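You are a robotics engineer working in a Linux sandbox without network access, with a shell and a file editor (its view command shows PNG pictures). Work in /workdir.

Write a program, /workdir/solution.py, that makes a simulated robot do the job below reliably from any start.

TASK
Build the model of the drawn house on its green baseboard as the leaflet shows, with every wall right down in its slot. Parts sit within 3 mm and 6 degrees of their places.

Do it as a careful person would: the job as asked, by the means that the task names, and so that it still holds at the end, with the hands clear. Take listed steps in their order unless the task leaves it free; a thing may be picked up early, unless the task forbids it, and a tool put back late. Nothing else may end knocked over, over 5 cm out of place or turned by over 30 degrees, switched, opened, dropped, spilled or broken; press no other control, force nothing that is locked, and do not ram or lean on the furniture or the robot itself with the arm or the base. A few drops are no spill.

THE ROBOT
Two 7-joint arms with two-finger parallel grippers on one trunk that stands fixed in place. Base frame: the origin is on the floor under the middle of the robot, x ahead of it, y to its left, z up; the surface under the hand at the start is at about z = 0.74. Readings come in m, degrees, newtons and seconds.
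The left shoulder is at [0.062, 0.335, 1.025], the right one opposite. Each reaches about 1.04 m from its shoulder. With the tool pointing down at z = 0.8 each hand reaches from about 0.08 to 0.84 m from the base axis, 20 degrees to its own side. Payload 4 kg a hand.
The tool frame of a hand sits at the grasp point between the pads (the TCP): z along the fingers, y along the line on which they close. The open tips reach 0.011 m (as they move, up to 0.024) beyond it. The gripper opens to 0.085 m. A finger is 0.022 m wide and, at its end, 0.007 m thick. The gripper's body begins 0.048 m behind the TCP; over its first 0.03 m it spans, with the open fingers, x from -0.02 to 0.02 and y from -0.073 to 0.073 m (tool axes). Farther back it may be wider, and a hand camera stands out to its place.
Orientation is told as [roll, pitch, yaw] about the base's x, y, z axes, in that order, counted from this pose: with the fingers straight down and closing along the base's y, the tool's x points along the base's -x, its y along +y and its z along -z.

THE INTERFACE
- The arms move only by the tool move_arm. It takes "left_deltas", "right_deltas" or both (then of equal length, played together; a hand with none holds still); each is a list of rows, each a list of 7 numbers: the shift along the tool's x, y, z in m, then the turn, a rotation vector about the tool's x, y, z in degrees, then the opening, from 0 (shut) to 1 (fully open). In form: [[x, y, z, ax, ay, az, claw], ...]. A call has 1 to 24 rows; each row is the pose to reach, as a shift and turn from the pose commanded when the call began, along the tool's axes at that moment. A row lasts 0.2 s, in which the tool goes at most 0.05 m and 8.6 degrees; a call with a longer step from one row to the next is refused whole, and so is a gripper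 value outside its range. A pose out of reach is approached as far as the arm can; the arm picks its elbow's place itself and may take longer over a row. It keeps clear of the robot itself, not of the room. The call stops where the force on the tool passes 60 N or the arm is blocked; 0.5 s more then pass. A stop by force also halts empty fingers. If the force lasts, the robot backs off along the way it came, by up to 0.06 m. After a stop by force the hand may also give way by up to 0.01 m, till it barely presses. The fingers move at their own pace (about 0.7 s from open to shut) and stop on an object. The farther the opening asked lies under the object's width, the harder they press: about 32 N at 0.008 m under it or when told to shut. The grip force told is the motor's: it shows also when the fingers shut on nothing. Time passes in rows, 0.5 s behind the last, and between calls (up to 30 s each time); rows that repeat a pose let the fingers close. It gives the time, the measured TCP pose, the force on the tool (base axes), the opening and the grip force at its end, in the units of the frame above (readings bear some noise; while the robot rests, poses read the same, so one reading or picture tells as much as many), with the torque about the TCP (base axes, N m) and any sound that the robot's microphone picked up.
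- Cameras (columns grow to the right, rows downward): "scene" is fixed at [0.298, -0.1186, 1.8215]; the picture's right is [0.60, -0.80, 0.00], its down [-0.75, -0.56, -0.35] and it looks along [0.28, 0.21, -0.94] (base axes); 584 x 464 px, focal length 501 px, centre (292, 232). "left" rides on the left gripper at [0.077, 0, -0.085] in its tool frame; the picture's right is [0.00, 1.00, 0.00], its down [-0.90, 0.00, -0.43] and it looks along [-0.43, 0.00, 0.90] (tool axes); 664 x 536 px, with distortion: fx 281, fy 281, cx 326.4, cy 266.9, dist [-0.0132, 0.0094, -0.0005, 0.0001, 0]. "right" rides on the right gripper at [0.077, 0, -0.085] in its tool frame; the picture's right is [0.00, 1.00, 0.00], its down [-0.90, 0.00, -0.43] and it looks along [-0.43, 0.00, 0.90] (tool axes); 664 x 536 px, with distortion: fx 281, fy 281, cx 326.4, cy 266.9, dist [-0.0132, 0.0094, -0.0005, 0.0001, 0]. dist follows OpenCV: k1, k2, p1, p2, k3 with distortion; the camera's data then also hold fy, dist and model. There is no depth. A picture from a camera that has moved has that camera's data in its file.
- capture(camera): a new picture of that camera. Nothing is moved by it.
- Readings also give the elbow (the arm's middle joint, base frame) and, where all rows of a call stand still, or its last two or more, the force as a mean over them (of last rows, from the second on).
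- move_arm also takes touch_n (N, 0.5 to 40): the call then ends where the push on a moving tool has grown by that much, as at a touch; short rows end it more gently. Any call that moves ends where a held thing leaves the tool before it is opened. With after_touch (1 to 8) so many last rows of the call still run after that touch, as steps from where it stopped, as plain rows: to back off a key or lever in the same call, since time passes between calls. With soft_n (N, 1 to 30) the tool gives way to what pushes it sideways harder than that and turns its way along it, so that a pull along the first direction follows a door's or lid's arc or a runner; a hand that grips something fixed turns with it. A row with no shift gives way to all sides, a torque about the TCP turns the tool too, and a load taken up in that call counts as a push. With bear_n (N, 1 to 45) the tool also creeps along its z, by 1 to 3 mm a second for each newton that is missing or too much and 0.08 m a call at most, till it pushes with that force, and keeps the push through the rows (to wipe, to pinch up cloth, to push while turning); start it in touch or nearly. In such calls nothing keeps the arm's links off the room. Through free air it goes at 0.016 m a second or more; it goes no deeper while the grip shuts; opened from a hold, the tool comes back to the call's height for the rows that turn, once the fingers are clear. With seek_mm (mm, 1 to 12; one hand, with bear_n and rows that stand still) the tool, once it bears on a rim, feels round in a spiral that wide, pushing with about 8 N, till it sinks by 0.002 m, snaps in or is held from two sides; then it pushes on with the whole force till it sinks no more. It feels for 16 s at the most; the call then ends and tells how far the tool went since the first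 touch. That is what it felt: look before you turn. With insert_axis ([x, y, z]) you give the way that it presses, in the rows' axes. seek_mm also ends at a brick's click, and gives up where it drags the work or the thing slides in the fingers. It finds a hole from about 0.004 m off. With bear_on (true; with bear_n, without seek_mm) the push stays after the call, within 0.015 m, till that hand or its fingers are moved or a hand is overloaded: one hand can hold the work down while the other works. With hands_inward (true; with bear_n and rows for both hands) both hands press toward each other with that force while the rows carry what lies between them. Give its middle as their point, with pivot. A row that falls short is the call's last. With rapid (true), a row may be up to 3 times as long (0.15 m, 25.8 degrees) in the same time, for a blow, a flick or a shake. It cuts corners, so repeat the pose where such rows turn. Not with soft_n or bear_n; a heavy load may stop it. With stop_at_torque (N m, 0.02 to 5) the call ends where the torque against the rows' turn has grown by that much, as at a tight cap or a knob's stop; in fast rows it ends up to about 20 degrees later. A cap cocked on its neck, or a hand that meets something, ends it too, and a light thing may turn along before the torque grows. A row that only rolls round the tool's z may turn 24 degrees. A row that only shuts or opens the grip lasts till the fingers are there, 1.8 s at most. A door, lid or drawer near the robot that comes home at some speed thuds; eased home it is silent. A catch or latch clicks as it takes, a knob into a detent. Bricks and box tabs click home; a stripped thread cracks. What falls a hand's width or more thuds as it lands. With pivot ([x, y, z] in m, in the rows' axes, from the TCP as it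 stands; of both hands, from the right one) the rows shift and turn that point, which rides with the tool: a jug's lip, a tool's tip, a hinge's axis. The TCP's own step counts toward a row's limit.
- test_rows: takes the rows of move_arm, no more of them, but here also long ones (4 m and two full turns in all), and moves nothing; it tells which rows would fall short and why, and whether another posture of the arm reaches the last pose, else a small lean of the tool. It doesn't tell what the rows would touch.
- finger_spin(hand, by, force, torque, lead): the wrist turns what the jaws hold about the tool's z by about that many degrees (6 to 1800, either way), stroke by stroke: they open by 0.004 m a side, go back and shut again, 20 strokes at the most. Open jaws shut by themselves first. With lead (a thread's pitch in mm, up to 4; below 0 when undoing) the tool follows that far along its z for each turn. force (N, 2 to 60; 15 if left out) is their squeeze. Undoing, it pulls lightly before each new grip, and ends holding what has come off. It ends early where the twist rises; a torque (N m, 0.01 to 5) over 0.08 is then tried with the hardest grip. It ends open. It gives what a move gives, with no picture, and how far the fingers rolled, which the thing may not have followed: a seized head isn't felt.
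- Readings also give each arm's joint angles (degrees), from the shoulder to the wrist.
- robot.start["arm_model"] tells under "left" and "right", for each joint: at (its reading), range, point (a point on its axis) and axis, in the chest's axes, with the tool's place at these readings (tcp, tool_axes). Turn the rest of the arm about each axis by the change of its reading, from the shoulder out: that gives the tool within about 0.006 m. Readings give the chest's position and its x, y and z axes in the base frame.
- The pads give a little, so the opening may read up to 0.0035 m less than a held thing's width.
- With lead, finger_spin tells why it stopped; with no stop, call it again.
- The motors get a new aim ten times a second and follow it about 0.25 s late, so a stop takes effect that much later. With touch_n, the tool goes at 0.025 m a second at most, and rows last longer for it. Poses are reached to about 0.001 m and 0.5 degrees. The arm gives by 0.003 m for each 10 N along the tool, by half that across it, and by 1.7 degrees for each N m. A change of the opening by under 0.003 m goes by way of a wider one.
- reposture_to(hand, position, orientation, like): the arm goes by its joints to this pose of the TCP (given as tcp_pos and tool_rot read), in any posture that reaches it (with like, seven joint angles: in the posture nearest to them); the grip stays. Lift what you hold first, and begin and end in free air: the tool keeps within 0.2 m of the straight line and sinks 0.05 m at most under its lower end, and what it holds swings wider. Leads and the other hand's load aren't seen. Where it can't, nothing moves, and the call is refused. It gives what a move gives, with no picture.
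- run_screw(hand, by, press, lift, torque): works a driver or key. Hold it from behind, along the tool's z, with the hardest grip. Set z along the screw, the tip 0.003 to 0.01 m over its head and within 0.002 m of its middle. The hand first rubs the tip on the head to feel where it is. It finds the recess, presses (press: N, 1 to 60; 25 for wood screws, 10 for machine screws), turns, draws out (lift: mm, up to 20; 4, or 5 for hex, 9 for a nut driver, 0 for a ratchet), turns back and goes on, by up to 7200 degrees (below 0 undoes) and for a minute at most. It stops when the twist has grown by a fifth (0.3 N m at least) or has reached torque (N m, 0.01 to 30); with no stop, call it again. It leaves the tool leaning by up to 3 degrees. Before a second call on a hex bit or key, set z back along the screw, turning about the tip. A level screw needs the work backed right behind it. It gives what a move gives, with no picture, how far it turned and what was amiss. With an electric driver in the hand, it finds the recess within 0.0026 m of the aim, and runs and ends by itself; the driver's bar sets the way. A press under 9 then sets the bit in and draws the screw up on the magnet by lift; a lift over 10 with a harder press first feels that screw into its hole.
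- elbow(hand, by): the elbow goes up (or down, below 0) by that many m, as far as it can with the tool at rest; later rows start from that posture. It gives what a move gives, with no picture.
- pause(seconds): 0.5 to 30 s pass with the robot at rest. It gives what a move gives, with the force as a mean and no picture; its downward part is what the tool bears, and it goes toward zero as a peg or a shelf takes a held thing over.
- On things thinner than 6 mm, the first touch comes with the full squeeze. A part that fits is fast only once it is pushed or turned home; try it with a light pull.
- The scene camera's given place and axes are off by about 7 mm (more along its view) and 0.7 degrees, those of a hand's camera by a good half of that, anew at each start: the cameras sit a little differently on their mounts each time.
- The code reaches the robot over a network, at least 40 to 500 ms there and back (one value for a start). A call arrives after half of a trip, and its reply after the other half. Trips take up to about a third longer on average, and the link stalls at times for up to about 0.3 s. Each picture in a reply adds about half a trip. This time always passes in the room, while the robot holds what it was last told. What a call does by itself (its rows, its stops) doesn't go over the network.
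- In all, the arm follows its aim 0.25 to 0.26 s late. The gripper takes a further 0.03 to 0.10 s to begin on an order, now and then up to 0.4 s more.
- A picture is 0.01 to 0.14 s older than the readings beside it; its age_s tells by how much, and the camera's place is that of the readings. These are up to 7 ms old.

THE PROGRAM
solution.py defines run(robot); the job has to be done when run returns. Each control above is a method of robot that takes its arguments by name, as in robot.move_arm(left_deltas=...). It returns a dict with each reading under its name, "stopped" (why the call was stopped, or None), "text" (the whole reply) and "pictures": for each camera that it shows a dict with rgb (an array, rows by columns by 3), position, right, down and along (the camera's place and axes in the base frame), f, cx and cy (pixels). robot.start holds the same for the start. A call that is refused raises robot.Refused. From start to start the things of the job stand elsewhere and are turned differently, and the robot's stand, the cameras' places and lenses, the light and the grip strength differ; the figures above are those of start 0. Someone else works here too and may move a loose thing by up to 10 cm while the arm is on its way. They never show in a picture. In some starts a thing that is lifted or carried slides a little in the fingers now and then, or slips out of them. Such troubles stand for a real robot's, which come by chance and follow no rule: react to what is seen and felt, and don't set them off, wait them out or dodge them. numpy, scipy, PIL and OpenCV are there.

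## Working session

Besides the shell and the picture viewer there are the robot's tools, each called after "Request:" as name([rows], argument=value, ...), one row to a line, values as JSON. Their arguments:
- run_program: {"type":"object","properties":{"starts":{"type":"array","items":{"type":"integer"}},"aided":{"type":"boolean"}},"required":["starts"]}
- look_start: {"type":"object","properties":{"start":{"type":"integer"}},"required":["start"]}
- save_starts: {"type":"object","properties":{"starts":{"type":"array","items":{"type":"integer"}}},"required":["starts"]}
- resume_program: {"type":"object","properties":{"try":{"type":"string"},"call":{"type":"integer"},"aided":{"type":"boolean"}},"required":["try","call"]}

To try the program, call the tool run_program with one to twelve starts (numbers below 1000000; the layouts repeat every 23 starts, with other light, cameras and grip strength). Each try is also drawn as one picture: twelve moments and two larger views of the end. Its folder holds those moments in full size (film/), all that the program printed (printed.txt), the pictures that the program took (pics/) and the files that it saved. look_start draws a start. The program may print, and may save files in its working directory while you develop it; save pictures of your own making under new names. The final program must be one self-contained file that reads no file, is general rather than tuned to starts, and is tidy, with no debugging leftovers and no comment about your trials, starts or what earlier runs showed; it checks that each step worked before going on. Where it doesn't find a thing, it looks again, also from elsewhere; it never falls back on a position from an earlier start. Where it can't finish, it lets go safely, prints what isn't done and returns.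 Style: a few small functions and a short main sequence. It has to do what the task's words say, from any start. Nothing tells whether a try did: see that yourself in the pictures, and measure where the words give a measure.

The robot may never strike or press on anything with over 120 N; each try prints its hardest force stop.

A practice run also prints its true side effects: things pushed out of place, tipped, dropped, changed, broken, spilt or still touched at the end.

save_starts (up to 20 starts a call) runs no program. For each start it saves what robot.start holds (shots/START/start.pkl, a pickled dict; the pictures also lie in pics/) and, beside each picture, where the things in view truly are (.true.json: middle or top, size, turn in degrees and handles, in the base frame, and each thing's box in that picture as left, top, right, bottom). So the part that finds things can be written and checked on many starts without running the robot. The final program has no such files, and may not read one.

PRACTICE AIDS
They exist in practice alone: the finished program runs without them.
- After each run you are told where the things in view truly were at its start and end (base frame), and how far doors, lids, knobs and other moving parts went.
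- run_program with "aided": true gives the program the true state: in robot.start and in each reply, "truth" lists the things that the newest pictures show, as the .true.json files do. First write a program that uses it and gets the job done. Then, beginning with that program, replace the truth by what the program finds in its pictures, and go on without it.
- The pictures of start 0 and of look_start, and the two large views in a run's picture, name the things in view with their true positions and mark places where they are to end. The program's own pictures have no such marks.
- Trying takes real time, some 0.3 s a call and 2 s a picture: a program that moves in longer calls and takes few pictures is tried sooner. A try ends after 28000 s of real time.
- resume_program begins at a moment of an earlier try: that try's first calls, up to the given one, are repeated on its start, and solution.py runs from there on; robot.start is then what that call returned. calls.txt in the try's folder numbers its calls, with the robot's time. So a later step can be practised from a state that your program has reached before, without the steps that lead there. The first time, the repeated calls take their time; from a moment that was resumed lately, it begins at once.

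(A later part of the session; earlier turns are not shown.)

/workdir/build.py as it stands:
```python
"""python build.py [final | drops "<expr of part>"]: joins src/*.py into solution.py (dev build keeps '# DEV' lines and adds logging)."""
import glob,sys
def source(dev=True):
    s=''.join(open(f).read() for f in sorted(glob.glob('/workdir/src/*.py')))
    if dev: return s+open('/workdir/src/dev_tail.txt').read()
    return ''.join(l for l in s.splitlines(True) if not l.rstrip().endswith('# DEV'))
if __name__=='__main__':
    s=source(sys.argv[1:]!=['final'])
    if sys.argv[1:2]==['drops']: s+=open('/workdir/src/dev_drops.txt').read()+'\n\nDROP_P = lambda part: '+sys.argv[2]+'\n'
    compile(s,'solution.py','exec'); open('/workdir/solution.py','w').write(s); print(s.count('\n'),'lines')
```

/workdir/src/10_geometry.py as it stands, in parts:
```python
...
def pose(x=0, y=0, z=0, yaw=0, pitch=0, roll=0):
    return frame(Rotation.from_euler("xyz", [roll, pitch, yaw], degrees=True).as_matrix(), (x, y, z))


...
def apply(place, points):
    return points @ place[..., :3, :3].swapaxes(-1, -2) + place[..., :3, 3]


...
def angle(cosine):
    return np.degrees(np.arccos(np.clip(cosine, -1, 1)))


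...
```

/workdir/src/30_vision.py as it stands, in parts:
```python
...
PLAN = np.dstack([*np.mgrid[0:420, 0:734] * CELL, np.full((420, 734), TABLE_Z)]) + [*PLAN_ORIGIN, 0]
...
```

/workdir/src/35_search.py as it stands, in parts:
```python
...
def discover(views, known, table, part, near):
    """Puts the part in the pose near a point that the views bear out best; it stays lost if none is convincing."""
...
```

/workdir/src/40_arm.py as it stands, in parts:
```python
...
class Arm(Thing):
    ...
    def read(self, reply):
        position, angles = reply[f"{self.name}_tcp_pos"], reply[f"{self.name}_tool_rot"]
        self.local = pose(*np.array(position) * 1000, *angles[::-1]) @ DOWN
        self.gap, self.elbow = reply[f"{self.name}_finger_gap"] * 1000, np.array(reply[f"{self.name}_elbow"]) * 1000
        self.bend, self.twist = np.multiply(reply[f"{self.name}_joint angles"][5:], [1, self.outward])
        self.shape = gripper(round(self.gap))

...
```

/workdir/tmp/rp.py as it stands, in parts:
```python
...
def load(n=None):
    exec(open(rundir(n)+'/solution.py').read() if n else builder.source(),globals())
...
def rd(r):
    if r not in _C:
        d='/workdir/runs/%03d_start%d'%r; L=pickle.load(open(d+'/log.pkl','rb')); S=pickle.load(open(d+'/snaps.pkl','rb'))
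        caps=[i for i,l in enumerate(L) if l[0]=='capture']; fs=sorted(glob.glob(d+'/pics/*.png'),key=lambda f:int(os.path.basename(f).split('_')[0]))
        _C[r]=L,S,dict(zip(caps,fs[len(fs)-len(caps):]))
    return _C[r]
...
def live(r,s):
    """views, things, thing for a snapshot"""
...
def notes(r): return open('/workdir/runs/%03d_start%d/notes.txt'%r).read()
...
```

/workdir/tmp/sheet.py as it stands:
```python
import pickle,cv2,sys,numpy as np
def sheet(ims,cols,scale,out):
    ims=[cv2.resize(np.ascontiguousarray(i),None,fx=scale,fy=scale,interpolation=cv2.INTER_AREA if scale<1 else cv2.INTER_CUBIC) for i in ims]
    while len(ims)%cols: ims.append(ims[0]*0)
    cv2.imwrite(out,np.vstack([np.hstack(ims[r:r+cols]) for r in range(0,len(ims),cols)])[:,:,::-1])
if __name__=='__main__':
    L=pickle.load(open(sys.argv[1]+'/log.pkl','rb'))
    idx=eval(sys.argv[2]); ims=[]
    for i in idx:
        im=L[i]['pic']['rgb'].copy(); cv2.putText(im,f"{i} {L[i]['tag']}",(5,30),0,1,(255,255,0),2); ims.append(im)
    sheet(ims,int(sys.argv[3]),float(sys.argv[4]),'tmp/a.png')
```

```bash
cd /workdir && python build.py && cat tmp/fe.py | head -40; grep -H "fallen .* column" runs/01[6789]_*/notes.txt | cut -c1-150
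```

```text
1639 lines
exec(open('/workdir/tmp/fs.py').read())
import resource
def margin(r): return cv2.distanceTransform(cv2.morphologyEx(np.uint8(tab(r)), cv2.MORPH_CLOSE, np.ones((5, 5))), cv2.DIST_L2, 5)*CELL
def evaluate(sel):
    out=[]
    for r,i,name,P,spot in sel:
        views,things,t=live(r,snapat(r,i,name)); known=[x for x in things if x is not t]; t.last_seen=pose(*spot+120*Z); t0=time.time()
        m=discover(views,known,margin(r),t,spot); true=apply(P,t.shape.middle)
        print(r[1],i,name[:14],'off',round(norm((true-spot)[:2])),'merit %.2f'%m,'err %.1f'%norm(t.middle-true),'%.0f°'%angle(t.pose[:3,2]@P[:3,2]),'%.0fs'%(time.time()-t0),flush=True)
    print('MB',resource.getrusage(0).ru_maxrss//1024)
runs/016_start73/notes.txt: 279 fallen left column 1.37 [566.08 -90.61 783.21] [21.16 -26.07 43.21] up [-0.00 0.02 1.00]
runs/016_start73/notes.txt: 287 fallen left column 1.40 [566.08 -90.78 783.42] [-0.00 -0.17 43.42] up [0.00 0.02 1.00]
runs/016_start74/notes.txt: 301 fallen left column 0.52 [858.99 70.89 743.83] [154.18 -14.81 3.83] up [-0.04 0.99 -0.16]
runs/016_start74/notes.txt: 309 fallen left column 1.15 [856.51 72.29 748.40] [-2.48 1.40 8.40] up [0.02 1.00 -0.02]
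runs/016_start74/notes.txt: 326 fallen left column 1.27 [851.79 70.04 748.03] [9.87 -8.39 8.03] up [-0.02 1.00 -0.00]
runs/016_start74/notes.txt: 334 fallen left column 1.22 [851.77 70.15 747.93] [-0.03 0.11 7.93] up [-0.08 1.00 -0.00]
runs/016_start74/notes.txt: 351 fallen left column 1.17 [850.41 74.77 748.15] [25.66 -66.97 8.15] up [-0.18 0.98 -0.01]
runs/016_start74/notes.txt: 359 fallen left column 1.32 [850.67 74.82 747.84] [0.26 0.05 7.84] up [-0.15 0.99 0.00]
runs/016_start74/notes.txt: 376 fallen left column 0.84 [856.25 33.09 747.82] [17.04 -53.84 7.82] up [0.03 1.00 -0.00]
runs/016_start74/notes.txt: 384 fallen left column 1.18 [856.39 33.01 747.81] [0.14 -0.07 7.81] up [-0.03 1.00 -0.01]
runs/016_start74/notes.txt: 401 fallen left column 1.11 [856.70 9.73 748.05] [14.91 -29.37 8.05] up [-0.02 1.00 -0.01]
runs/016_start74/notes.txt: 409 fallen left column 1.17 [856.75 9.64 748.19] [0.05 -0.09 8.19] up [0.02 1.00 -0.01]
runs/016_start74/notes.txt: 426 fallen left column 1.18 [842.49 7.56 748.42] [16.52 30.19 8.42] up [0.03 1.00 -0.02]
runs/016_start74/notes.txt: 435 fallen left column 1.38 [842.31 7.34 748.66] [-0.18 -0.22 8.66] up [-0.14 0.99 -0.00]
runs/016_start74/notes.txt: 451 fallen left column 1.39 [841.10 8.28 747.98] [10.12 -10.95 7.98] up [-0.18 0.98 0.00]
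runs/016_start74/notes.txt: 459 fallen left column 1.32 [841.02 8.32 748.42] [-0.08 0.05 8.42] up [-0.16 0.99 -0.00]
runs/016_start75/notes.txt: 349 fallen left column 0.97 [614.62 -28.31 765.89] [29.46 8.70 25.89] up [-0.13 0.99 0.02]
runs/016_start75/notes.txt: 357 fallen left column 0.91 [614.42 -28.40 765.71] [-0.20 -0.09 25.71] up [0.08 1.00 0.01]
runs/016_start75/notes.txt: 373 fallen left column 0.62 [486.56 -21.52 752.22] [-26.23 48.97 12.22] up [-0.06 0.98 -0.19]
runs/016_start75/notes.txt: 381 fallen left column 0.85 [486.06 -21.54 752.59] [-0.50 -0.02 12.59] up [0.06 0.98 -0.18]
runs/016_start75/notes.txt: 381 fallen right column 0.35 [540.15 -7.93 747.52] [7.57 13.35 7.52] up [0.14 0.99 0.01]
runs/016_start75/notes.txt: 397 fallen left column 0.93 [479.65 -30.14 747.89] [1.24 9.88 7.89] up [-0.06 1.00 0.01]
runs/016_start75/notes.txt: 405 fallen left column 1.09 [479.98 -29.99 747.49] [0.33 0.15 7.49] up [0.05 1.00 0.01]
runs/016_start75/notes.txt: 421 fallen left column 1.11 [470.81 -45.29 747.77] [-9.17 -15.30 7.77] up [0.06 1.00 0.00]
runs/016_start75/notes.txt: 429 fallen left column 1.09 [471.20 -45.14 747.50] [0.40 0.15 7.50] up [-0.09 1.00 0.00]
runs/016_start75/notes.txt: 470 fallen left column 0.08 [673.76 42.18 796.64] [101.45 69.09 56.64] up [-0.05 -0.30 0.95]
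runs/016_start75/notes.txt: 478 fallen left column 0.18 [848.99 -115.12 748.95] [126.67 -88.22 8.95] up [-0.96 0.28 -0.03]
runs/016_start75/notes.txt: 487 fallen left column 0.81 [630.25 146.30 747.36] [-48.13 67.14 7.36] up [-0.01 1.00 -0.00]
runs/016_start75/notes.txt: 495 fallen left column 1.04 [629.07 146.40 747.55] [-1.18 0.10 7.55] up [-0.10 1.00 -0.01]
runs/016_start75/notes.txt: 511 fallen left column 1.01 [594.56 145.27 747.85] [75.49 -1.13 7.85] up [0.12 0.99 -0.01]
runs/016_start75/notes.txt: 519 fallen left column 1.16 [594.45 145.33 747.70] [-0.12 0.07 7.70] up [0.06 1.00 -0.00]
runs/016_start75/notes.txt: 535 fallen left column 1.23 [538.92 144.04 747.90] [24.47 -1.30 7.90] up [0.10 0.99 -0.01]
runs/016_start75/notes.txt: 543 fallen left column 1.17 [539.03 143.96 747.71] [0.11 -0.08 7.71] up [-0.17 0.99 0.00]
runs/016_start77/notes.txt: 294 fallen right column 1.25 [624.21 -208.87 781.71] [9.24 -22.95 41.71] up [0.04 0.34 0.94]
runs/016_start77/notes.txt: 302 fallen right column 1.30 [624.24 -208.77 781.59] [0.03 0.10 41.59] up [0.06 0.33 0.94]
runs/019_start84/notes.txt: 410 fallen right column 0.58 [625.03 -231.98 762.15] [61.57 -102.90 22.15] up [0.09 1.00 -0.03]
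runs/019_start84/notes.txt: 418 fallen right column 0.67 [625.13 -232.07 761.87] [0.10 -0.09 21.87] up [-0.11 0.99 -0.02]
runs/019_start84/notes.txt: 434 fallen right column 1.11 [574.21 -204.43 747.50] [4.31 51.98 7.50] up [-0.00 1.00 0.00]
runs/019_start84/notes.txt: 442 fallen right column 1.22 [574.31 -204.23 747.56] [0.10 0.20 7.56] up [-0.10 1.00 -0.00]
runs/019_start84/notes.txt: 459 fallen right column 0.90 [570.04 -192.78 747.00] [-4.27 11.46 7.00] up [-0.15 0.99 -0.00]
runs/019_start84/notes.txt: 467 fallen right column 1.00 [570.12 -192.82 746.73] [0.08 -0.05 6.73] up [-0.10 1.00 -0.00]
runs/019_start84/notes.txt: 482 fallen right column 1.15 [518.88 -196.73 747.16] [-41.26 -3.21 7.16] up [-0.19 0.98 -0.01]
runs/019_start84/notes.txt: 490 fallen right column 1.18 [518.77 -196.68 747.23] [-0.12 0.05 7.23] up [0.17 0.98 -0.01]
runs/019_start84/notes.txt: 505 fallen right column 1.24 [489.10 -193.43 747.06] [-29.67 3.25 7.06] up [0.19 0.98 -0.01]
runs/019_start84/notes.txt: 513 fallen right column 1.15 [488.81 -193.36 747.50] [-0.29 0.07 7.50] up [-0.00 1.00 0.00]
runs/019_start86/notes.txt: 146 fallen left column 1.31 [484.73 42.64 755.42] [-35.96 19.09 15.42] up [0.08 0.95 -0.29]
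runs/019_start86/notes.txt: 146 fallen right column 1.05 [529.23 -1.84 758.06] [17.78 -74.59 18.06] up [0.18 0.90 -0.40]
runs/019_start86/notes.txt: 498 fallen left column 1.17 [571.49 -17.21 764.54] [22.99 -22.84 24.54] up [0.03 1.00 0.04]
runs/019_start86/notes.txt: 507 fallen left column 1.29 [571.49 -16.92 764.72] [-0.00 0.30 24.72] up [0.04 1.00 0.04]
runs/019_start86/notes.txt: 565 fallen left column 0.89 [625.73 3.05 765.15] [59.20 42.46 25.15] up [0.07 1.00 -0.00]
runs/019_start86/notes.txt: 574 fallen left column 0.90 [625.62 3.11 765.50] [-0.11 0.07 25.50] up [0.00 1.00 0.00]
runs/019_start86/notes.txt: 590 fallen left column 0.85 [620.38 -22.57 765.50] [3.13 53.88 25.50] up [-0.00 1.00 -0.00]
runs/019_start86/notes.txt: 598 fallen left column 0.94 [620.65 -22.58 765.50] [0.27 -0.01 25.50] up [0.00 1.00 0.00]
runs/019_start86/notes.txt: 614 fallen left column 0.99 [626.27 -78.08 765.26] [34.65 60.94 25.26] up [-0.11 0.99 0.00]
runs/019_start86/notes.txt: 622 fallen left column 0.77 [626.17 -78.05 765.30] [-0.11 0.02 25.30] up [-0.05 1.00 0.00]
runs/019_start86/notes.txt: 637 fallen left column 1.00 [631.23 -113.88 764.60] [4.17 -31.51 24.60] up [-0.06 1.00 -0.03]
runs/019_start86/notes.txt: 645 fallen left column 0.99 [631.16 -114.04 764.48] [-0.08 -0.16 24.48] up [-0.13 0.99 -0.05]
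runs/019_start87/notes.txt: 350 fallen right column 1.18 [639.52 -229.34 747.72] [30.04 -115.18 7.72] up [0.08 1.00 -0.01]
runs/019_start87/notes.txt: 358 fallen right column 1.15 [639.16 -229.42 747.50] [-0.36 -0.07 7.50] up [0.00 1.00 0.00]
runs/019_start88/notes.txt: 106 fallen right column 0.12 [555.02 201.15 759.58] [25.69 23.20 19.58] up [0.64 0.74 0.23]
runs/019_start88/notes.txt: 441 fallen right column 0.08 [639.97 71.45 788.97] [110.60 -107.00 48.97] up [-0.14 0.02 -0.99]
runs/019_start88/notes.txt: 449 fallen right column 0.18 [747.81 132.26 762.68] [68.43 -46.19 22.68] up [-1.00 -0.03 0.09]
runs/019_start88/notes.txt: 457 fallen right column 0.08 [694.20 201.15 787.88] [58.76 -83.37 47.88] up [-0.08 -0.01 1.00]
runs/019_start88/notes.txt: 465 fallen right column 0.02 [614.27 194.75 799.38] [84.90 -133.70 59.38] up [0.03 0.22 0.97]
runs/019_start88/notes.txt: 473 fallen right column 0.01 [594.30 308.99 752.78] [170.99 24.48 12.78] up [-0.61 0.46 0.65]
runs/019_start88/notes.txt: 482 fallen right column 0.00 [506.82 117.90 730.48] [127.45 -60.55 -9.52] up [0.94 -0.30 0.17]
runs/019_start88/notes.txt: 490 fallen right column 0.05 [536.60 -65.21 772.45] [113.29 -137.59 32.45] up [0.34 0.70 -0.62]
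runs/019_start88/notes.txt: 498 fallen right column 0.21 [629.73 -68.70 743.27] [100.35 -97.15 3.27] up [0.32 0.95 0.01]
runs/019_start88/notes.txt: 506 fallen right column 0.03 [699.81 183.99 757.43] [64.37 111.60 17.43] up [-0.17 0.14 -0.98]
runs/019_start88/notes.txt: 516 fallen right column 0.13 [642.16 69.24 789.16] [112.78 -109.21 49.16] up [0.01 0.03 -1.00]
runs/019_start88/notes.txt: 524 fallen right column 0.06 [702.89 153.94 762.21] [23.52 -24.51 22.21] up [0.97 -0.22 -0.08]
runs/019_start88/notes.txt: 532 fallen right column 0.07 [703.54 150.25 800.47] [68.10 -134.27 60.47] up [0.97 0.25 0.03]
runs/019_start88/notes.txt: 540 fallen right column 0.03 [618.48 199.60 777.63] [89.11 -128.85 37.63] up [-0.20 -0.30 -0.93]
runs/019_start88/notes.txt: 548 fallen right column -0.00 [619.57 268.38 761.25] [196.26 -16.14 21.25] up [-0.23 0.71 -0.67]
runs/019_start88/notes.txt: 557 fallen right column 0.00 [528.56 130.48 741.75] [149.19 -47.97 1.75] up [0.99 -0.15 -0.03]
runs/019_start88/notes.txt: 565 fallen right column 0.05 [551.90 -80.28 749.96] [128.59 -152.67 9.96] up [-0.36 0.89 -0.27]
runs/019_start88/notes.txt: 573 fallen right column 0.26 [639.20 -70.29 743.69] [109.83 -98.74 3.69] up [0.17 -0.98 -0.07]
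runs/019_start88/notes.txt: 581 fallen right column 0.17 [704.46 130.96 767.09] [69.02 58.57 27.09] up [-0.99 0.10 -0.09]
runs/019_start88/notes.txt: 591 fallen right column 0.10 [641.70 69.32 784.69] [112.32 -109.13 44.69] up [0.07 0.03 1.00]
runs/019_start88/notes.txt: 599 fallen right column 0.20 [699.88 159.77 766.29] [20.51 -18.68 26.29] up [-0.94 -0.10 0.34]
runs/019_start88/notes.txt: 607 fallen right column 0.21 [700.35 168.52 762.01] [64.92 -115.99 22.01] up [-1.00 0.05 0.04]
runs/019_start88/notes.txt: 615 fallen right column 0.02 [621.16 190.66 784.71] [91.79 -137.79 44.71] up [-0.11 0.33 -0.94]
runs/019_start88/notes.txt: 623 fallen right column 0.01 [584.87 356.02 744.16] [161.57 71.50 4.16] up [0.78 0.55 -0.30]
runs/019_start88/notes.txt: 632 fallen right column 0.02 [506.87 100.45 724.28] [127.49 -78.00 -15.72] up [0.94 -0.26 0.21]
runs/019_start88/notes.txt: 640 fallen right column 0.14 [548.95 -54.93 761.60] [125.64 -127.31 21.60] up [0.62 -0.04 0.78]
runs/019_start88/notes.txt: 648 fallen right column 0.25 [627.01 -68.22 743.93] [97.63 -96.67 3.93] up [0.24 -0.97 0.04]
runs/019_start88/notes.txt: 656 fallen right column 0.13 [703.75 141.93 762.30] [68.31 69.54 22.30] up [-0.04 -1.00 0.07]
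runs/019_start88/notes.txt: 666 fallen right column 0.08 [641.00 69.44 786.85] [111.63 -109.01 46.85] up [-0.03 0.02 1.00]
runs/019_start88/notes.txt: 674 fallen right column 0.18 [746.90 141.01 762.58] [67.52 -37.44 22.58] up [-0.12 -0.99 0.07]
runs/019_start88/notes.txt: 682 fallen right column 0.09 [699.02 176.71 761.49] [63.58 -107.81 21.49] up [-0.98 0.10 -0.18]
runs/019_start88/notes.txt: 690 fallen right column 0.02 [615.31 191.98 790.07] [85.94 -136.47 50.07] up [0.11 0.05 -0.99]
runs/019_start88/notes.txt: 698 fallen right column -0.00 [590.03 391.59 762.23] [166.73 107.08 22.23] up [-0.52 -0.66 -0.54]
runs/019_start88/notes.txt: 707 fallen right column 0.01 [540.93 131.26 749.88] [161.56 -47.19 9.88] up [-0.96 -0.01 0.29]
runs/019_start88/notes.txt: 715 fallen right column 0.08 [551.22 -77.58 759.44] [127.91 -149.96 19.44] up [-0.11 0.99 -0.06]
runs/019_start88/notes.txt: 723 fallen right column 0.26 [626.42 -68.37 743.16] [97.05 -96.82 3.16] up [0.99 0.15 0.04]
runs/019_start88/notes.txt: 731 fallen right column 0.15 [640.95 -71.31 744.07] [5.51 -143.69 4.07] up [0.99 -0.17 0.01]
runs/019_start88/notes.txt: 741 fallen right column 0.16 [640.60 70.38 789.03] [111.23 -108.07 49.03] up [0.06 0.02 -1.00]
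runs/019_start88/notes.txt: 749 fallen right column 0.12 [748.17 135.15 760.03] [68.80 -43.30 20.03] up [0.94 0.29 -0.18]
runs/019_start88/notes.txt: 757 fallen right column 0.11 [695.26 199.17 778.04] [59.82 -85.34 38.04] up [-0.02 -0.07 1.00]
runs/019_start88/notes.txt: 765 fallen right column 0.04 [613.28 198.56 803.85] [83.91 -129.89 63.85] up [0.01 0.19 0.98]
runs/019_start88/notes.txt: 773 fallen right column 0.00 [591.76 289.15 745.70] [168.45 4.64 5.70] up [0.08 0.79 -0.60]
runs/019_start88/notes.txt: 782 fallen right column 0.00 [531.28 168.73 736.42] [151.91 -9.72 -3.58] up [-0.11 0.98 0.16]
runs/019_start88/notes.txt: 790 fallen right column 0.09 [543.70 -52.49 767.92] [120.39 -124.88 27.92] up [0.20 -0.61 -0.77]
runs/019_start88/notes.txt: 798 fallen right column 0.23 [596.27 -63.18 743.85] [66.90 -91.64 3.85] up [0.42 -0.91 0.06]
runs/019_start88/notes.txt: 806 fallen right column 0.26 [702.75 142.79 762.16] [67.31 70.40 22.16] up [0.99 0.04 0.13]
runs/019_start88/notes.txt: 816 fallen right column 0.13 [642.18 67.85 801.04] [112.80 -110.60 61.04] up [0.02 0.06 1.00]
runs/019_start88/notes.txt: 824 fallen right column 0.11 [749.93 120.53 762.59] [70.56 -57.93 22.59] up [0.16 -0.98 -0.14]
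runs/019_start88/notes.txt: 832 fallen right column 0.09 [699.29 178.29 761.08] [63.85 -106.23 21.08] up [-0.13 0.92 -0.38]
runs/019_start88/notes.txt: 840 fallen right column 0.03 [617.03 185.73 779.64] [87.66 -142.72 39.64] up [0.01 0.16 0.99]
runs/019_start88/notes.txt: 848 fallen right column 0.00 [582.25 440.24 746.91] [158.95 155.73 6.91] up [-0.45 -0.88 -0.13]
runs/019_start88/notes.txt: 857 fallen right column -0.00 [524.26 108.07 735.09] [144.89 -70.38 -4.91] up [0.93 -0.11 0.34]
runs/019_start88/notes.txt: 865 fallen right column 0.13 [543.30 -51.96 769.83] [119.99 -124.34 29.83] up [-0.60 0.11 -0.79]
runs/019_start88/notes.txt: 873 fallen right column 0.24 [604.58 -64.31 744.15] [75.21 -92.76 4.15] up [0.23 0.97 -0.07]
runs/019_start88/notes.txt: 881 fallen right column 0.23 [704.29 129.98 763.92] [68.85 57.59 23.92] up [0.84 -0.46 -0.28]
runs/019_start88/notes.txt: 891 fallen right column 0.09 [685.78 177.03 793.23] [156.41 -1.43 53.23] up [0.12 -0.50 0.86]
runs/019_start88/notes.txt: 899 fallen right column 0.16 [747.34 140.98 762.24] [67.96 -37.48 22.24] up [0.11 -0.99 0.11]
runs/019_start88/notes.txt: 907 fallen right column 0.13 [699.32 172.30 762.20] [63.89 -112.21 22.20] up [0.05 -1.00 0.04]
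runs/019_start88/notes.txt: 915 fallen right column 0.07 [626.12 182.69 767.53] [96.75 -145.76 27.53] up [0.21 -0.08 -0.97]
runs/019_start88/notes.txt: 923 fallen right column 0.00 [583.53 314.45 739.13] [160.23 29.94 -0.87] up [0.92 0.36 0.15]
runs/019_start88/notes.txt: 932 fallen right column -0.00 [525.14 133.20 741.10] [145.76 -45.25 1.10] up [0.22 -0.97 -0.07]
runs/019_start88/notes.txt: 940 fallen right column 0.07 [546.75 -81.49 753.61] [123.44 -153.87 13.61] up [-0.89 -0.18 -0.41]
runs/019_start88/notes.txt: 948 fallen right column 0.24 [631.27 -68.87 744.16] [101.90 -97.32 4.16] up [0.99 -0.17 -0.00]
runs/019_start88/notes.txt: 956 fallen right column 0.22 [604.46 -64.85 744.45] [-30.98 -137.24 4.45] up [-1.00 -0.04 0.04]
runs/019_start88/notes.txt: 966 fallen right column 0.10 [640.54 70.93 793.30] [111.16 -107.52 53.30] up [0.03 -0.03 -1.00]
runs/019_start88/notes.txt: 974 fallen right column 0.16 [706.93 119.06 761.01] [27.55 -59.39 21.01] up [0.04 1.00 0.06]
runs/019_start88/notes.txt: 982 fallen right column 0.12 [704.13 136.82 762.25] [68.70 -147.70 22.25] up [-0.98 -0.17 -0.12]
runs/019_start88/notes.txt: 990 fallen right column 0.02 [620.03 165.83 775.21] [90.65 -162.62 35.21] up [0.24 0.90 -0.36]
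runs/019_start88/notes.txt: 998 fallen right column 0.00 [568.58 291.17 731.79] [145.27 6.65 -8.21] up [-0.95 0.03 -0.31]
runs/019_start88/notes.txt:1007 fallen right column 0.01 [543.76 169.27 747.41] [164.39 -9.18 7.41] up [0.23 0.97 0.05]
runs/019_start88/notes.txt:1015 fallen right column 0.07 [553.02 -79.17 755.91] [129.71 -151.55 15.91] up [-0.99 -0.14 0.02]
runs/019_start88/notes.txt:1023 fallen right column 0.24 [606.93 -64.92 743.81] [77.56 -93.37 3.81] up [0.89 -0.45 0.00]
runs/019_start88/notes.txt:1031 fallen right column 0.11 [704.89 129.87 760.46] [69.45 57.49 20.46] up [0.22 -0.96 0.14]
runs/019_start89/notes.txt: 390 fallen left column 0.10 [728.02 -195.33 813.22] [125.28 -79.38 73.22] up [0.68 -0.03 -0.73]
runs/019_start89/notes.txt: 398 fallen left column 0.18 [751.77 -54.20 792.54] [-0.97 61.76 52.54] up [-0.96 -0.24 -0.13]
runs/019_start89/notes.txt: 406 fallen left column 0.34 [706.00 -60.13 778.05] [-2.80 -50.25 38.05] up [-0.93 -0.37 -0.04]
runs/019_start89/notes.txt: 415 fallen left column 0.86 [449.23 31.98 748.70] [-153.51 -2.06 8.70] up [-0.05 1.00 0.02]
runs/019_start89/notes.txt: 423 fallen left column 1.17 [449.20 30.88 747.72] [-0.03 -1.11 7.72] up [0.15 0.99 -0.01]
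runs/019_start90/notes.txt: 331 fallen left column 1.10 [594.21 16.33 784.93] [51.20 1.61 44.93] up [-0.11 0.58 0.81]
runs/019_start90/notes.txt: 339 fallen left column 1.02 [594.30 16.33 785.37] [0.09 -0.00 45.37] up [0.02 0.61 0.80]
runs/019_start91/notes.txt: 308 fallen left column 0.67 [747.72 -40.40 765.00] [48.11 -27.86 25.00] up [-0.18 0.98 -0.01]
runs/019_start91/notes.txt: 316 fallen left column 0.67 [746.35 -40.76 765.50] [-1.37 -0.37 25.50] up [0.00 1.00 -0.00]
runs/019_start91/notes.txt: 380 fallen right column 1.32 [719.81 87.28 790.60] [38.80 24.99 50.60] up [-0.00 0.00 1.00]
runs/019_start91/notes.txt: 388 fallen right column 1.19 [719.79 87.38 790.15] [-0.03 0.10 50.15] up [0.00 0.00 1.00]
```

```bash
cd /workdir && cat > tmp/fc.py <<'EOF'
exec(open('/workdir/tmp/rp.py').read()); load()
if len(sys.argv)>2: exec(sys.argv[2])
CASES=[(16,73,279),(16,74,301),(16,74,376),(16,75,349),(16,75,381),(16,75,487),(16,77,294),(19,84,410),(19,84,418),(19,84,459),(19,86,146),(19,86,498),(19,86,565),(19,86,622),(19,87,350),(19,89,415),(19,90,331),(19,91,308),(19,91,316),(19,91,380),(19,89,406),(19,88,573),(19,88,806),(19,88,723)]
for a,b,i in CASES[int(sys.argv[1])::2]:
    r=(a,b); S=[s for s in rd(r)[1] if s['i']==i and s['what']=='fallen' and 'column' in s['name']][0]
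    l=[l for l in notes(r).split('\n') if l.split()[:2]==[str(i),'fallen'] and S['name'] in l][0]; v=[np.array(x.split(),float) for x in re.findall(r'\[(.*?)\]',l)]
    views,things,t=live(r,S); P=t.pose; spot=v[0]-v[1]; t.last_seen=pose(*spot+120*Z)
    discover(views,[x for x in things if x is not t],np.ones(PLAN.shape[:2]),t,spot); m,Q=t.merit
    print(r,i,'old',l.split()[4],'new %.2f'%m,'err %.1f'%norm(apply(Q,t.shape.middle)-apply(P,t.shape.middle)),'%.0f°'%angle(Q[:3,2]@P[:3,2]),flush=True)
EOF
export OMP_NUM_THREADS=1; python tmp/fc.py 0 > tmp/fe0.txt & python tmp/fc.py 1 > tmp/fe1.txt; wait; cat tmp/fe0.txt tmp/fe1.txt
```

```text
(16, 73) 279 old 1.37 new 1.57 err 0.2 0°
(16, 74) 376 old 0.84 new 0.76 err 0.4 1°
(16, 75) 381 old 0.85 new 0.98 err 0.2 0°
(16, 77) 294 old 1.25 new 1.43 err 0.3 1°
(19, 84) 418 old 0.67 new 0.80 err 0.4 1°
(19, 86) 146 old 1.31 new 1.25 err 0.1 0°
(19, 86) 565 old 0.89 new 0.95 err 0.4 1°
(19, 87) 350 old 1.18 new 1.10 err 0.2 0°
(19, 90) 331 old 1.10 new 1.23 err 0.5 2°
(19, 91) 316 old 0.67 new 0.65 err 0.5 1°
(19, 89) 406 old 0.34 new 0.24 err 12.6 2°
(19, 88) 806 old 0.26 new 0.15 err 18.7 16°
(16, 74) 301 old 0.52 new 0.56 err 4.0 9°
(16, 75) 349 old 0.97 new 1.08 err 0.3 1°
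(16, 75) 487 old 0.81 new 0.63 err 0.5 0°
(19, 84) 410 old 0.58 new 0.67 err 0.6 1°
(19, 84) 459 old 0.90 new 0.90 err 0.3 0°
(19, 86) 498 old 1.17 new 1.01 err 0.1 1°
(19, 86) 622 old 0.77 new 0.69 err 0.2 1°
(19, 89) 415 old 0.86 new 0.80 err 1.3 2°
(19, 91) 308 old 0.67 new 0.65 err 0.1 1°
(19, 91) 380 old 1.32 new 1.55 err 0.2 1°
(19, 88) 573 old 0.26 new 0.15 err 50.0 6°
(19, 88) 723 old 0.26 new 0.14 err 191.6 67°
```

```bash
cd /workdir && python build.py drops "0.25 if 'column' in part.name else 0.14" && rm -rf tmp/src_021 && cp -r src tmp/src_021
```

```text
1671 lines
```

Request:
run_program(starts=[113,114,115,117,120,128,129,133], aided=true)

```text
start 113: the program ran to its end; ended at 1824 s after 726 calls; force stops 0; side effects: none; picture: runs/021_start113/film.png
truly, at the start (base frame, m): model baseboard middle [0.629, 0.049, 0.749], turned -74.0 degrees; arched door wall middle [0.6, 0.284, 0.777], turned -82.0 degrees; arched window wall middle [0.451, 0.264, 0.777], turned -82.0 degrees; tall glazed wall middle [0.501, 0.271, 0.777], turned -82.0 degrees; short plain wall middle [0.699, 0.297, 0.777], turned -82.0 degrees; long plain wall middle [0.535, 0.398, 0.777], turned -82.0 degrees; wing end wall middle [0.551, 0.277, 0.777], turned -82.0 degrees; wing back wall middle [0.584, 0.405, 0.777], turned -82.0 degrees; wing window wall middle [0.436, 0.385, 0.777], turned -82.0 degrees; short upper wall middle [0.683, 0.418, 0.774], turned -82.0 degrees; long upper wall middle [0.634, 0.411, 0.774], turned -82.0 degrees; low glazed wall middle [0.65, 0.29, 0.774], turned -82.0 degrees; long boarded wall middle [0.485, 0.392, 0.774], turned -82.0 degrees; porch column middle [0.437, 0.062, 0.777], turned -103.0 degrees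; porch column middle [0.425, 0.014, 0.777], turned -103.0 degrees; model staircase middle [0.601, -0.225, 0.766], turned 108.0 degrees
truly, at the end (base frame, m): model baseboard middle [0.629, 0.049, 0.749], turned -74.0 degrees; arched window wall middle [0.623, 0.012, 0.781], turned -74.0 degrees; short plain wall middle [0.656, 0.042, 0.781], turned 16.0 degrees; wing window wall middle [0.626, 0.1, 0.781], turned 106.0 degrees; short upper wall middle [0.656, 0.041, 0.844], turned -164.0 degrees; long upper wall middle [0.708, 0.006, 0.844], turned -74.0 degrees; long boarded wall middle [0.631, -0.016, 0.844], turned 106.0 degrees; porch column middle [0.605, -0.067, 0.781], turned -119.0 degrees; porch column middle [0.581, 0.013, 0.781], turned -51.0 degrees; porch deck middle [0.648, -0.011, 0.826], turned -74.0 degrees; wing canopy middle [0.637, 0.109, 0.823], turned -74.0 degrees; wing upper storey middle [0.648, 0.105, 0.844], turned 106.0 degrees; skylight roof middle [0.648, 0.106, 0.87], turned -74.0 degrees; water tank roof middle [0.67, -0.004, 0.882], turned -74.0 degrees; slotted wall holder middle [0.566, 0.35, 0.747], turned -83.0 degrees
Trying again: DEV DROP 13/10
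Trying again: DEV DROP 8/17
Trying again: DEV DROP 5/28
Trying again: DEV DROP 7/28
The house is built.
calls 727 pics 253 cpu 600

start 114: the program ran to its end; ended at 3100 s after 1152 calls; force stops 0; side effects: none; picture: runs/021_start114/film.png
truly, at the start (base frame, m): model baseboard middle [0.685, -0.03, 0.749], turned 104.0 degrees; arched door wall middle [0.658, 0.201, 0.777], turned -86.0 degrees; arched window wall middle [0.508, 0.192, 0.777], turned -86.0 degrees; tall glazed wall middle [0.558, 0.195, 0.777], turned -86.0 degrees; short plain wall middle [0.758, 0.208, 0.777], turned -86.0 degrees; long plain wall middle [0.6, 0.32, 0.777], turned -86.0 degrees; wing end wall middle [0.608, 0.198, 0.777], turned -86.0 degrees; wing back wall middle [0.65, 0.323, 0.777], turned -86.0 degrees; wing window wall middle [0.5, 0.313, 0.777], turned -86.0 degrees; short upper wall middle [0.75, 0.33, 0.774], turned -86.0 degrees; long upper wall middle [0.7, 0.326, 0.774], turned -86.0 degrees; low glazed wall middle [0.708, 0.205, 0.774], turned -86.0 degrees; long boarded wall middle [0.55, 0.317, 0.774], turned -86.0 degrees; porch column middle [0.511, -0.051, 0.777], turned -83.0 degrees; porch column middle [0.517, -0.101, 0.777], turned -83.0 degrees; model staircase middle [0.507, 0.04, 0.766], turned 97.0 degrees
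truly, at the end (base frame, m): model baseboard middle [0.666, 0.029, 0.749], turned 115.0 degrees; arched door wall middle [0.645, 0.114, 0.781], turned -65.0 degrees; tall glazed wall middle [0.598, 0.119, 0.781], turned 25.0 degrees; long plain wall middle [0.582, 0.059, 0.781], turned -65.0 degrees; wing back wall middle [0.637, -0.041, 0.781], turned -65.0 degrees; long upper wall middle [0.581, 0.059, 0.844], turned -65.0 degrees; low glazed wall middle [0.597, 0.119, 0.844], turned 26.0 degrees; long boarded wall middle [0.653, 0.093, 0.844], turned 116.0 degrees; porch deck middle [0.637, 0.085, 0.826], turned 115.0 degrees; wing canopy middle [0.667, -0.031, 0.823], turned 115.0 degrees; wing upper storey middle [0.655, -0.028, 0.844], turned -65.0 degrees; skylight roof middle [0.655, -0.028, 0.87], turned 115.0 degrees; water tank roof middle [0.618, 0.076, 0.882], turned -65.0 degrees
Trying again: DEV DROP 10/8
Trying again: DEV DROP 6/9
Trying again: DEV DROP 14/12
Trying again: DEV DROP 10/8
Trying again: the staircase does not sit right
Trying again: the staircase does not sit right
Trying again: DEV DROP 10/9
Trying again: DEV DROP 5/33
Trying again: DEV DROP 41/35
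The house is built.
calls 1153 pics 406 cpu 2486

start 115: the program ran to its end; ended at 1617 s after 692 calls; force stops 0; side effects: none; picture: runs/021_start115/film.png
truly, at the start (base frame, m): model baseboard middle [0.678, 0.118, 0.749], turned -91.0 degrees; arched door wall middle [0.687, 0.322, 0.777], turned -91.0 degrees; arched window wall middle [0.537, 0.324, 0.777], turned -91.0 degrees; tall glazed wall middle [0.587, 0.323, 0.777], turned -91.0 degrees; short plain wall middle [0.787, 0.321, 0.777], turned -91.0 degrees; long plain wall middle [0.639, 0.445, 0.777], turned -91.0 degrees; wing end wall middle [0.637, 0.323, 0.777], turned -91.0 degrees; wing back wall middle [0.689, 0.444, 0.777], turned -91.0 degrees; wing window wall middle [0.539, 0.446, 0.777], turned -91.0 degrees; short upper wall middle [0.789, 0.443, 0.774], turned -91.0 degrees; long upper wall middle [0.739, 0.444, 0.774], turned -91.0 degrees; low glazed wall middle [0.737, 0.322, 0.774], turned -91.0 degrees; long boarded wall middle [0.589, 0.445, 0.774], turned -91.0 degrees; porch column middle [0.477, 0.216, 0.777], turned -97.0 degrees; porch column middle [0.471, 0.166, 0.777], turned -97.0 degrees; model staircase middle [0.514, 0.015, 0.766], turned 157.0 degrees
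truly, at the end (base frame, m): model baseboard middle [0.678, 0.117, 0.749], turned -92.0 degrees; arched window wall middle [0.661, 0.085, 0.781], turned 88.0 degrees; tall glazed wall middle [0.699, 0.006, 0.781], turned 178.0 degrees; short plain wall middle [0.702, 0.103, 0.781], turned 178.0 degrees; wing window wall middle [0.692, 0.167, 0.781], turned 88.0 degrees; short upper wall middle [0.703, 0.101, 0.844], turned 178.0 degrees; long upper wall middle [0.742, 0.052, 0.844], turned 88.0 degrees; low glazed wall middle [0.701, 0.005, 0.844], turned 178.0 degrees; long boarded wall middle [0.662, 0.054, 0.844], turned 88.0 degrees; porch column middle [0.622, 0.099, 0.781], turned -69.0 degrees; porch column middle [0.619, 0.015, 0.781], turned -91.0 degrees; porch deck middle [0.68, 0.054, 0.826], turned -92.0 degrees; wing canopy middle [0.705, 0.171, 0.823], turned -91.0 degrees; wing upper storey middle [0.714, 0.164, 0.844], turned -92.0 degrees; skylight roof middle [0.714, 0.164, 0.87], turned -92.0 degrees; water tank roof middle [0.701, 0.053, 0.882], turned 89.0 degrees
Trying again: DEV DROP 13/19
Trying again: DEV DROP 18/29
Trying again: the wing back wall met something on its way down
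Trying again: DEV DROP 9/7
The house is built.
calls 693 pics 246 cpu 366

start 117: the program ran to its end; ended at 1545 s after 656 calls; force stops 0; side effects: none; picture: runs/021_start117/film.png
truly, at the start (base frame, m): model baseboard middle [0.706, 0.05, 0.749], turned -91.0 degrees; arched door wall middle [0.667, 0.274, 0.777], turned -91.0 degrees; arched window wall middle [0.517, 0.277, 0.777], turned -91.0 degrees; tall glazed wall middle [0.567, 0.276, 0.777], turned -91.0 degrees; short plain wall middle [0.767, 0.272, 0.777], turned -91.0 degrees; long plain wall middle [0.619, 0.397, 0.777], turned -91.0 degrees; wing end wall middle [0.617, 0.275, 0.777], turned -91.0 degrees; wing back wall middle [0.669, 0.396, 0.777], turned -91.0 degrees; wing window wall middle [0.519, 0.399, 0.777], turned -91.0 degrees; short upper wall middle [0.769, 0.394, 0.774], turned -91.0 degrees; long upper wall middle [0.719, 0.395, 0.774], turned -91.0 degrees; low glazed wall middle [0.717, 0.273, 0.774], turned -91.0 degrees; long boarded wall middle [0.569, 0.398, 0.774], turned -91.0 degrees; porch column middle [0.578, 0.14, 0.777], turned -104.0 degrees; porch column middle [0.566, 0.091, 0.777], turned -104.0 degrees; model staircase middle [0.579, -0.019, 0.766], turned -144.0 degrees
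truly, at the end (base frame, m): model baseboard middle [0.706, 0.05, 0.749], turned -91.0 degrees; arched window wall middle [0.689, 0.018, 0.781], turned -91.0 degrees; short plain wall middle [0.73, 0.036, 0.781], turned -1.0 degrees; wing end wall middle [0.741, 0.156, 0.781], turned -1.0 degrees; wing window wall middle [0.719, 0.101, 0.781], turned 89.0 degrees; short upper wall middle [0.73, 0.037, 0.845], turned -1.0 degrees; long boarded wall middle [0.689, -0.011, 0.844], turned -91.0 degrees; porch column middle [0.648, -0.052, 0.781], turned -136.0 degrees; porch column middle [0.649, 0.032, 0.781], turned -68.0 degrees; porch deck middle [0.707, -0.011, 0.826], turned -91.0 degrees; wing canopy middle [0.732, 0.106, 0.823], turned -91.0 degrees; wing upper storey middle [0.741, 0.099, 0.844], turned -91.0 degrees; skylight roof middle [0.74, 0.1, 0.87], turned -90.0 degrees; water tank roof middle [0.731, -0.01, 0.883], turned 90.0 degrees; slotted wall holder middle [0.643, 0.345, 0.747], turned -91.0 degrees
Trying again: DEV DROP 9/12
Trying again: DEV DROP 5/29
Trying again: DEV DROP 13/16
The house is built.
calls 657 pics 236 cpu 314

start 120: the program ran to its end; ended at 1650 s after 632 calls; force stops 0; side effects: none; picture: runs/021_start120/film.png
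truly, at the start (base frame, m): model baseboard middle [0.683, 0.062, 0.749], turned 86.0 degrees; arched door wall middle [0.682, 0.288, 0.777], turned -89.0 degrees; arched window wall middle [0.532, 0.286, 0.777], turned -89.0 degrees; tall glazed wall middle [0.582, 0.287, 0.777], turned -89.0 degrees; short plain wall middle [0.782, 0.289, 0.777], turned -89.0 degrees; long plain wall middle [0.631, 0.409, 0.777], turned -89.0 degrees; wing end wall middle [0.632, 0.287, 0.777], turned -89.0 degrees; wing back wall middle [0.681, 0.41, 0.777], turned -89.0 degrees; wing window wall middle [0.531, 0.408, 0.777], turned -89.0 degrees; short upper wall middle [0.781, 0.411, 0.774], turned -89.0 degrees; long upper wall middle [0.731, 0.41, 0.774], turned -89.0 degrees; low glazed wall middle [0.732, 0.288, 0.774], turned -89.0 degrees; long boarded wall middle [0.581, 0.409, 0.774], turned -89.0 degrees; porch column middle [0.553, 0.16, 0.777], turned -98.0 degrees; porch column middle [0.546, 0.11, 0.777], turned -98.0 degrees; model staircase middle [0.841, 0.07, 0.766], turned 20.0 degrees
truly, at the end (base frame, m): model baseboard middle [0.682, 0.064, 0.749], turned 86.0 degrees; arched door wall middle [0.705, 0.148, 0.781], turned -95.0 degrees; tall glazed wall middle [0.667, 0.175, 0.781], turned -4.0 degrees; long plain wall middle [0.623, 0.13, 0.781], turned 86.0 degrees; wing back wall middle [0.622, 0.018, 0.782], turned 86.0 degrees; long upper wall middle [0.623, 0.131, 0.845], turned 86.0 degrees; low glazed wall middle [0.666, 0.176, 0.844], turned -4.0 degrees; long boarded wall middle [0.703, 0.125, 0.844], turned 87.0 degrees; porch column middle [0.746, 0.163, 0.781], turned -149.0 degrees; porch deck middle [0.685, 0.126, 0.826], turned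 86.0 degrees; wing canopy middle [0.654, 0.009, 0.823], turned 86.0 degrees; wing upper storey middle [0.646, 0.017, 0.844], turned 86.0 degrees; skylight roof middle [0.647, 0.017, 0.87], turned 86.0 degrees; water tank roof middle [0.662, 0.126, 0.883], turned -94.0 degrees; slotted wall holder middle [0.656, 0.357, 0.747], turned -90.0 degrees
Trying again: DEV DROP 31/30
Trying again: DEV DROP 8/6
Trying again: the fingers missed the right column
Trying again: the fingers missed the right column
Trying again: DEV DROP 10/22
The house is built.
calls 633 pics 222 cpu 407

start 128: the program ran to its end; ended at 2483 s after 808 calls; force stops 0; side effects: hm wing front on the floor; picture: runs/021_start128/film.png
truly, at the start (base frame, m): model baseboard middle [0.705, 0.063, 0.749], turned -90.0 degrees; arched door wall middle [0.681, 0.291, 0.777], turned -86.0 degrees; arched window wall middle [0.531, 0.282, 0.777], turned -86.0 degrees; tall glazed wall middle [0.581, 0.285, 0.777], turned -86.0 degrees; short plain wall middle [0.781, 0.298, 0.777], turned -86.0 degrees; long plain wall middle [0.624, 0.41, 0.777], turned -86.0 degrees; wing end wall middle [0.631, 0.288, 0.777], turned -86.0 degrees; wing back wall middle [0.673, 0.413, 0.777], turned -86.0 degrees; wing window wall middle [0.524, 0.404, 0.777], turned -86.0 degrees; short upper wall middle [0.773, 0.419, 0.774], turned -86.0 degrees; long upper wall middle [0.723, 0.416, 0.774], turned -86.0 degrees; low glazed wall middle [0.731, 0.295, 0.774], turned -86.0 degrees; long boarded wall middle [0.574, 0.407, 0.774], turned -86.0 degrees; porch column middle [0.564, 0.122, 0.777], turned -85.0 degrees; porch column middle [0.568, 0.072, 0.777], turned -85.0 degrees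; model staircase middle [0.567, 0.202, 0.766], turned -162.0 degrees
truly, at the end (base frame, m): model baseboard middle [0.691, 0.064, 0.749], turned -94.0 degrees; arched door wall middle [0.669, -0.02, 0.781], turned -94.0 degrees; arched window wall middle [0.673, 0.032, 0.781], turned -94.0 degrees; tall glazed wall middle [0.707, -0.047, 0.781], turned -4.0 degrees; short plain wall middle [0.714, 0.048, 0.781], turned 176.0 degrees; long plain wall middle [0.75, -0.002, 0.781], turned 86.0 degrees; wing end wall middle [0.732, 0.167, 0.781], turned -4.0 degrees; wing back wall middle [0.673, 0.413, 0.777], turned -86.0 degrees; wing window wall middle [0.308, 0.421, 0.004], turned -81.0 degrees; short upper wall middle [0.773, 0.419, 0.774], turned -86.0 degrees; long upper wall middle [0.723, 0.416, 0.774], turned -86.0 degrees; low glazed wall middle [0.758, 0.297, 0.758], turned -87.0 degrees; long boarded wall middle [0.574, 0.407, 0.774], turned -86.0 degrees; porch column middle [0.564, 0.122, 0.777], turned -85.0 degrees; porch column middle [0.568, 0.072, 0.777], turned -85.0 degrees; model staircase middle [0.71, 0.0, 0.776], turned -94.0 degrees
Trying again: DEV DROP 6/12
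Trying again: DEV DROP 5/30
Trying again: cannot find the wing window wall
Trying again: cannot find the wing window wall
Trying again: cannot find the wing window wall
Trying again: cannot find the wing window wall
Trying again: cannot find the wing window wall
Trying again: cannot find the wing window wall
Giving up: cannot find the wing window wall
Not in place: wing window wall, wing back wall, left column, right column, wing deck, porch deck, low glazed wall, short upper wall, long boarded wall, long upper wall, wing storey, wing roof, main roof
calls 809 pics 351 cpu 1181

start 129: the program ran to its end; ended at 2946 s after 887 calls; force stops 0; side effects: hm column0 on the floor; picture: runs/021_start129/film.png
truly, at the start (base frame, m): model baseboard middle [0.654, -0.031, 0.749], turned -80.0 degrees; arched door wall middle [0.655, 0.212, 0.777], turned -98.0 degrees; arched window wall middle [0.507, 0.232, 0.777], turned -98.0 degrees; tall glazed wall middle [0.556, 0.225, 0.777], turned -98.0 degrees; short plain wall middle [0.755, 0.198, 0.777], turned -98.0 degrees; long plain wall middle [0.623, 0.339, 0.777], turned -98.0 degrees; wing end wall middle [0.606, 0.219, 0.777], turned -98.0 degrees; wing back wall middle [0.672, 0.333, 0.777], turned -98.0 degrees; wing window wall middle [0.524, 0.353, 0.777], turned -98.0 degrees; short upper wall middle [0.771, 0.319, 0.774], turned -98.0 degrees; long upper wall middle [0.722, 0.326, 0.774], turned -98.0 degrees; low glazed wall middle [0.705, 0.205, 0.774], turned -98.0 degrees; long boarded wall middle [0.573, 0.346, 0.774], turned -98.0 degrees; porch column middle [0.514, 0.087, 0.777], turned -96.0 degrees; porch column middle [0.509, 0.037, 0.777], turned -96.0 degrees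; model staircase middle [0.776, -0.227, 0.766], turned 71.0 degrees
truly, at the end (base frame, m): model baseboard middle [0.655, -0.031, 0.749], turned -80.0 degrees; arched door wall middle [0.655, -0.119, 0.781], turned -80.0 degrees; arched window wall middle [0.645, -0.067, 0.781], turned -80.0 degrees; tall glazed wall middle [0.698, -0.135, 0.781], turned -170.0 degrees; short plain wall middle [0.681, -0.041, 0.781], turned -170.0 degrees; long plain wall middle [0.729, -0.081, 0.781], turned -80.0 degrees; wing end wall middle [0.669, 0.079, 0.781], turned 10.0 degrees; wing back wall middle [0.701, 0.029, 0.781], turned 100.0 degrees; wing window wall middle [0.657, 0.021, 0.781], turned 100.0 degrees; short upper wall middle [0.771, 0.319, 0.774], turned -98.0 degrees; long upper wall middle [0.722, 0.326, 0.774], turned -98.0 degrees; low glazed wall middle [0.705, 0.205, 0.774], turned -98.0 degrees; long boarded wall middle [0.573, 0.346, 0.774], turned -98.0 degrees; porch column middle [0.246, 0.305, 0.008], turned -162.0 degrees; porch column middle [0.604, -0.061, 0.781], turned -125.0 degrees; model staircase middle [0.69, -0.088, 0.776], turned -80.0 degrees
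Trying again: DEV DROP 12/18
Trying again: DEV DROP 6/8
Trying again: cannot find the right column
Trying again: cannot find the right column
Trying again: cannot find the right column
Trying again: cannot find the right column
Trying again: cannot find the right column
Trying again: cannot find the right column
Giving up: cannot find the right column
Not in place: right column, wing deck, porch deck, low glazed wall, short upper wall, long boarded wall, long upper wall, wing storey, wing roof, main roof
calls 888 pics 381 cpu 1371

start 133: the program ran to its end; ended at 1330 s after 619 calls; force stops 0; side effects: none; picture: runs/021_start133/film.png
truly, at the start (base frame, m): model baseboard middle [0.693, -0.044, 0.749], turned -93.0 degrees; arched door wall middle [0.646, 0.21, 0.777], turned -81.0 degrees; arched window wall middle [0.498, 0.186, 0.777], turned -81.0 degrees; tall glazed wall middle [0.548, 0.194, 0.777], turned -81.0 degrees; short plain wall middle [0.745, 0.226, 0.777], turned -81.0 degrees; long plain wall middle [0.577, 0.322, 0.777], turned -81.0 degrees; wing end wall middle [0.597, 0.202, 0.777], turned -81.0 degrees; wing back wall middle [0.626, 0.33, 0.777], turned -81.0 degrees; wing window wall middle [0.478, 0.306, 0.777], turned -81.0 degrees; short upper wall middle [0.725, 0.347, 0.774], turned -81.0 degrees; long upper wall middle [0.676, 0.339, 0.774], turned -81.0 degrees; low glazed wall middle [0.696, 0.218, 0.774], turned -81.0 degrees; long boarded wall middle [0.528, 0.314, 0.774], turned -81.0 degrees; porch column middle [0.505, 0.041, 0.777], turned -77.0 degrees; porch column middle [0.516, -0.008, 0.777], turned -77.0 degrees; model staircase middle [0.488, -0.087, 0.766], turned -134.0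 degrees
truly, at the end (base frame, m): model baseboard middle [0.693, -0.044, 0.749], turned -93.0 degrees; arched window wall middle [0.676, -0.076, 0.781], turned -93.0 degrees; short plain wall middle [0.716, -0.059, 0.781], turned -4.0 degrees; wing window wall middle [0.709, 0.005, 0.781], turned 87.0 degrees; short upper wall middle [0.718, -0.059, 0.844], turned -3.0 degrees; long boarded wall middle [0.675, -0.104, 0.844], turned 87.0 degrees; porch column middle [0.632, -0.144, 0.781], turned -93.0 degrees; porch column middle [0.636, -0.061, 0.781], turned -115.0 degrees; porch deck middle [0.693, -0.105, 0.826], turned -93.0 degrees; wing canopy middle [0.722, 0.011, 0.823], turned -93.0 degrees; wing upper storey middle [0.731, 0.003, 0.844], turned 87.0 degrees; skylight roof middle [0.731, 0.002, 0.87], turned -93.0 degrees; water tank roof middle [0.715, -0.107, 0.882], turned 86.0 degrees
Trying again: DEV DROP 7/14
Trying again: the wing end wall is not where it was
Trying again: DEV DROP 11/10
The house is built.
calls 620 pics 224 cpu 311
```

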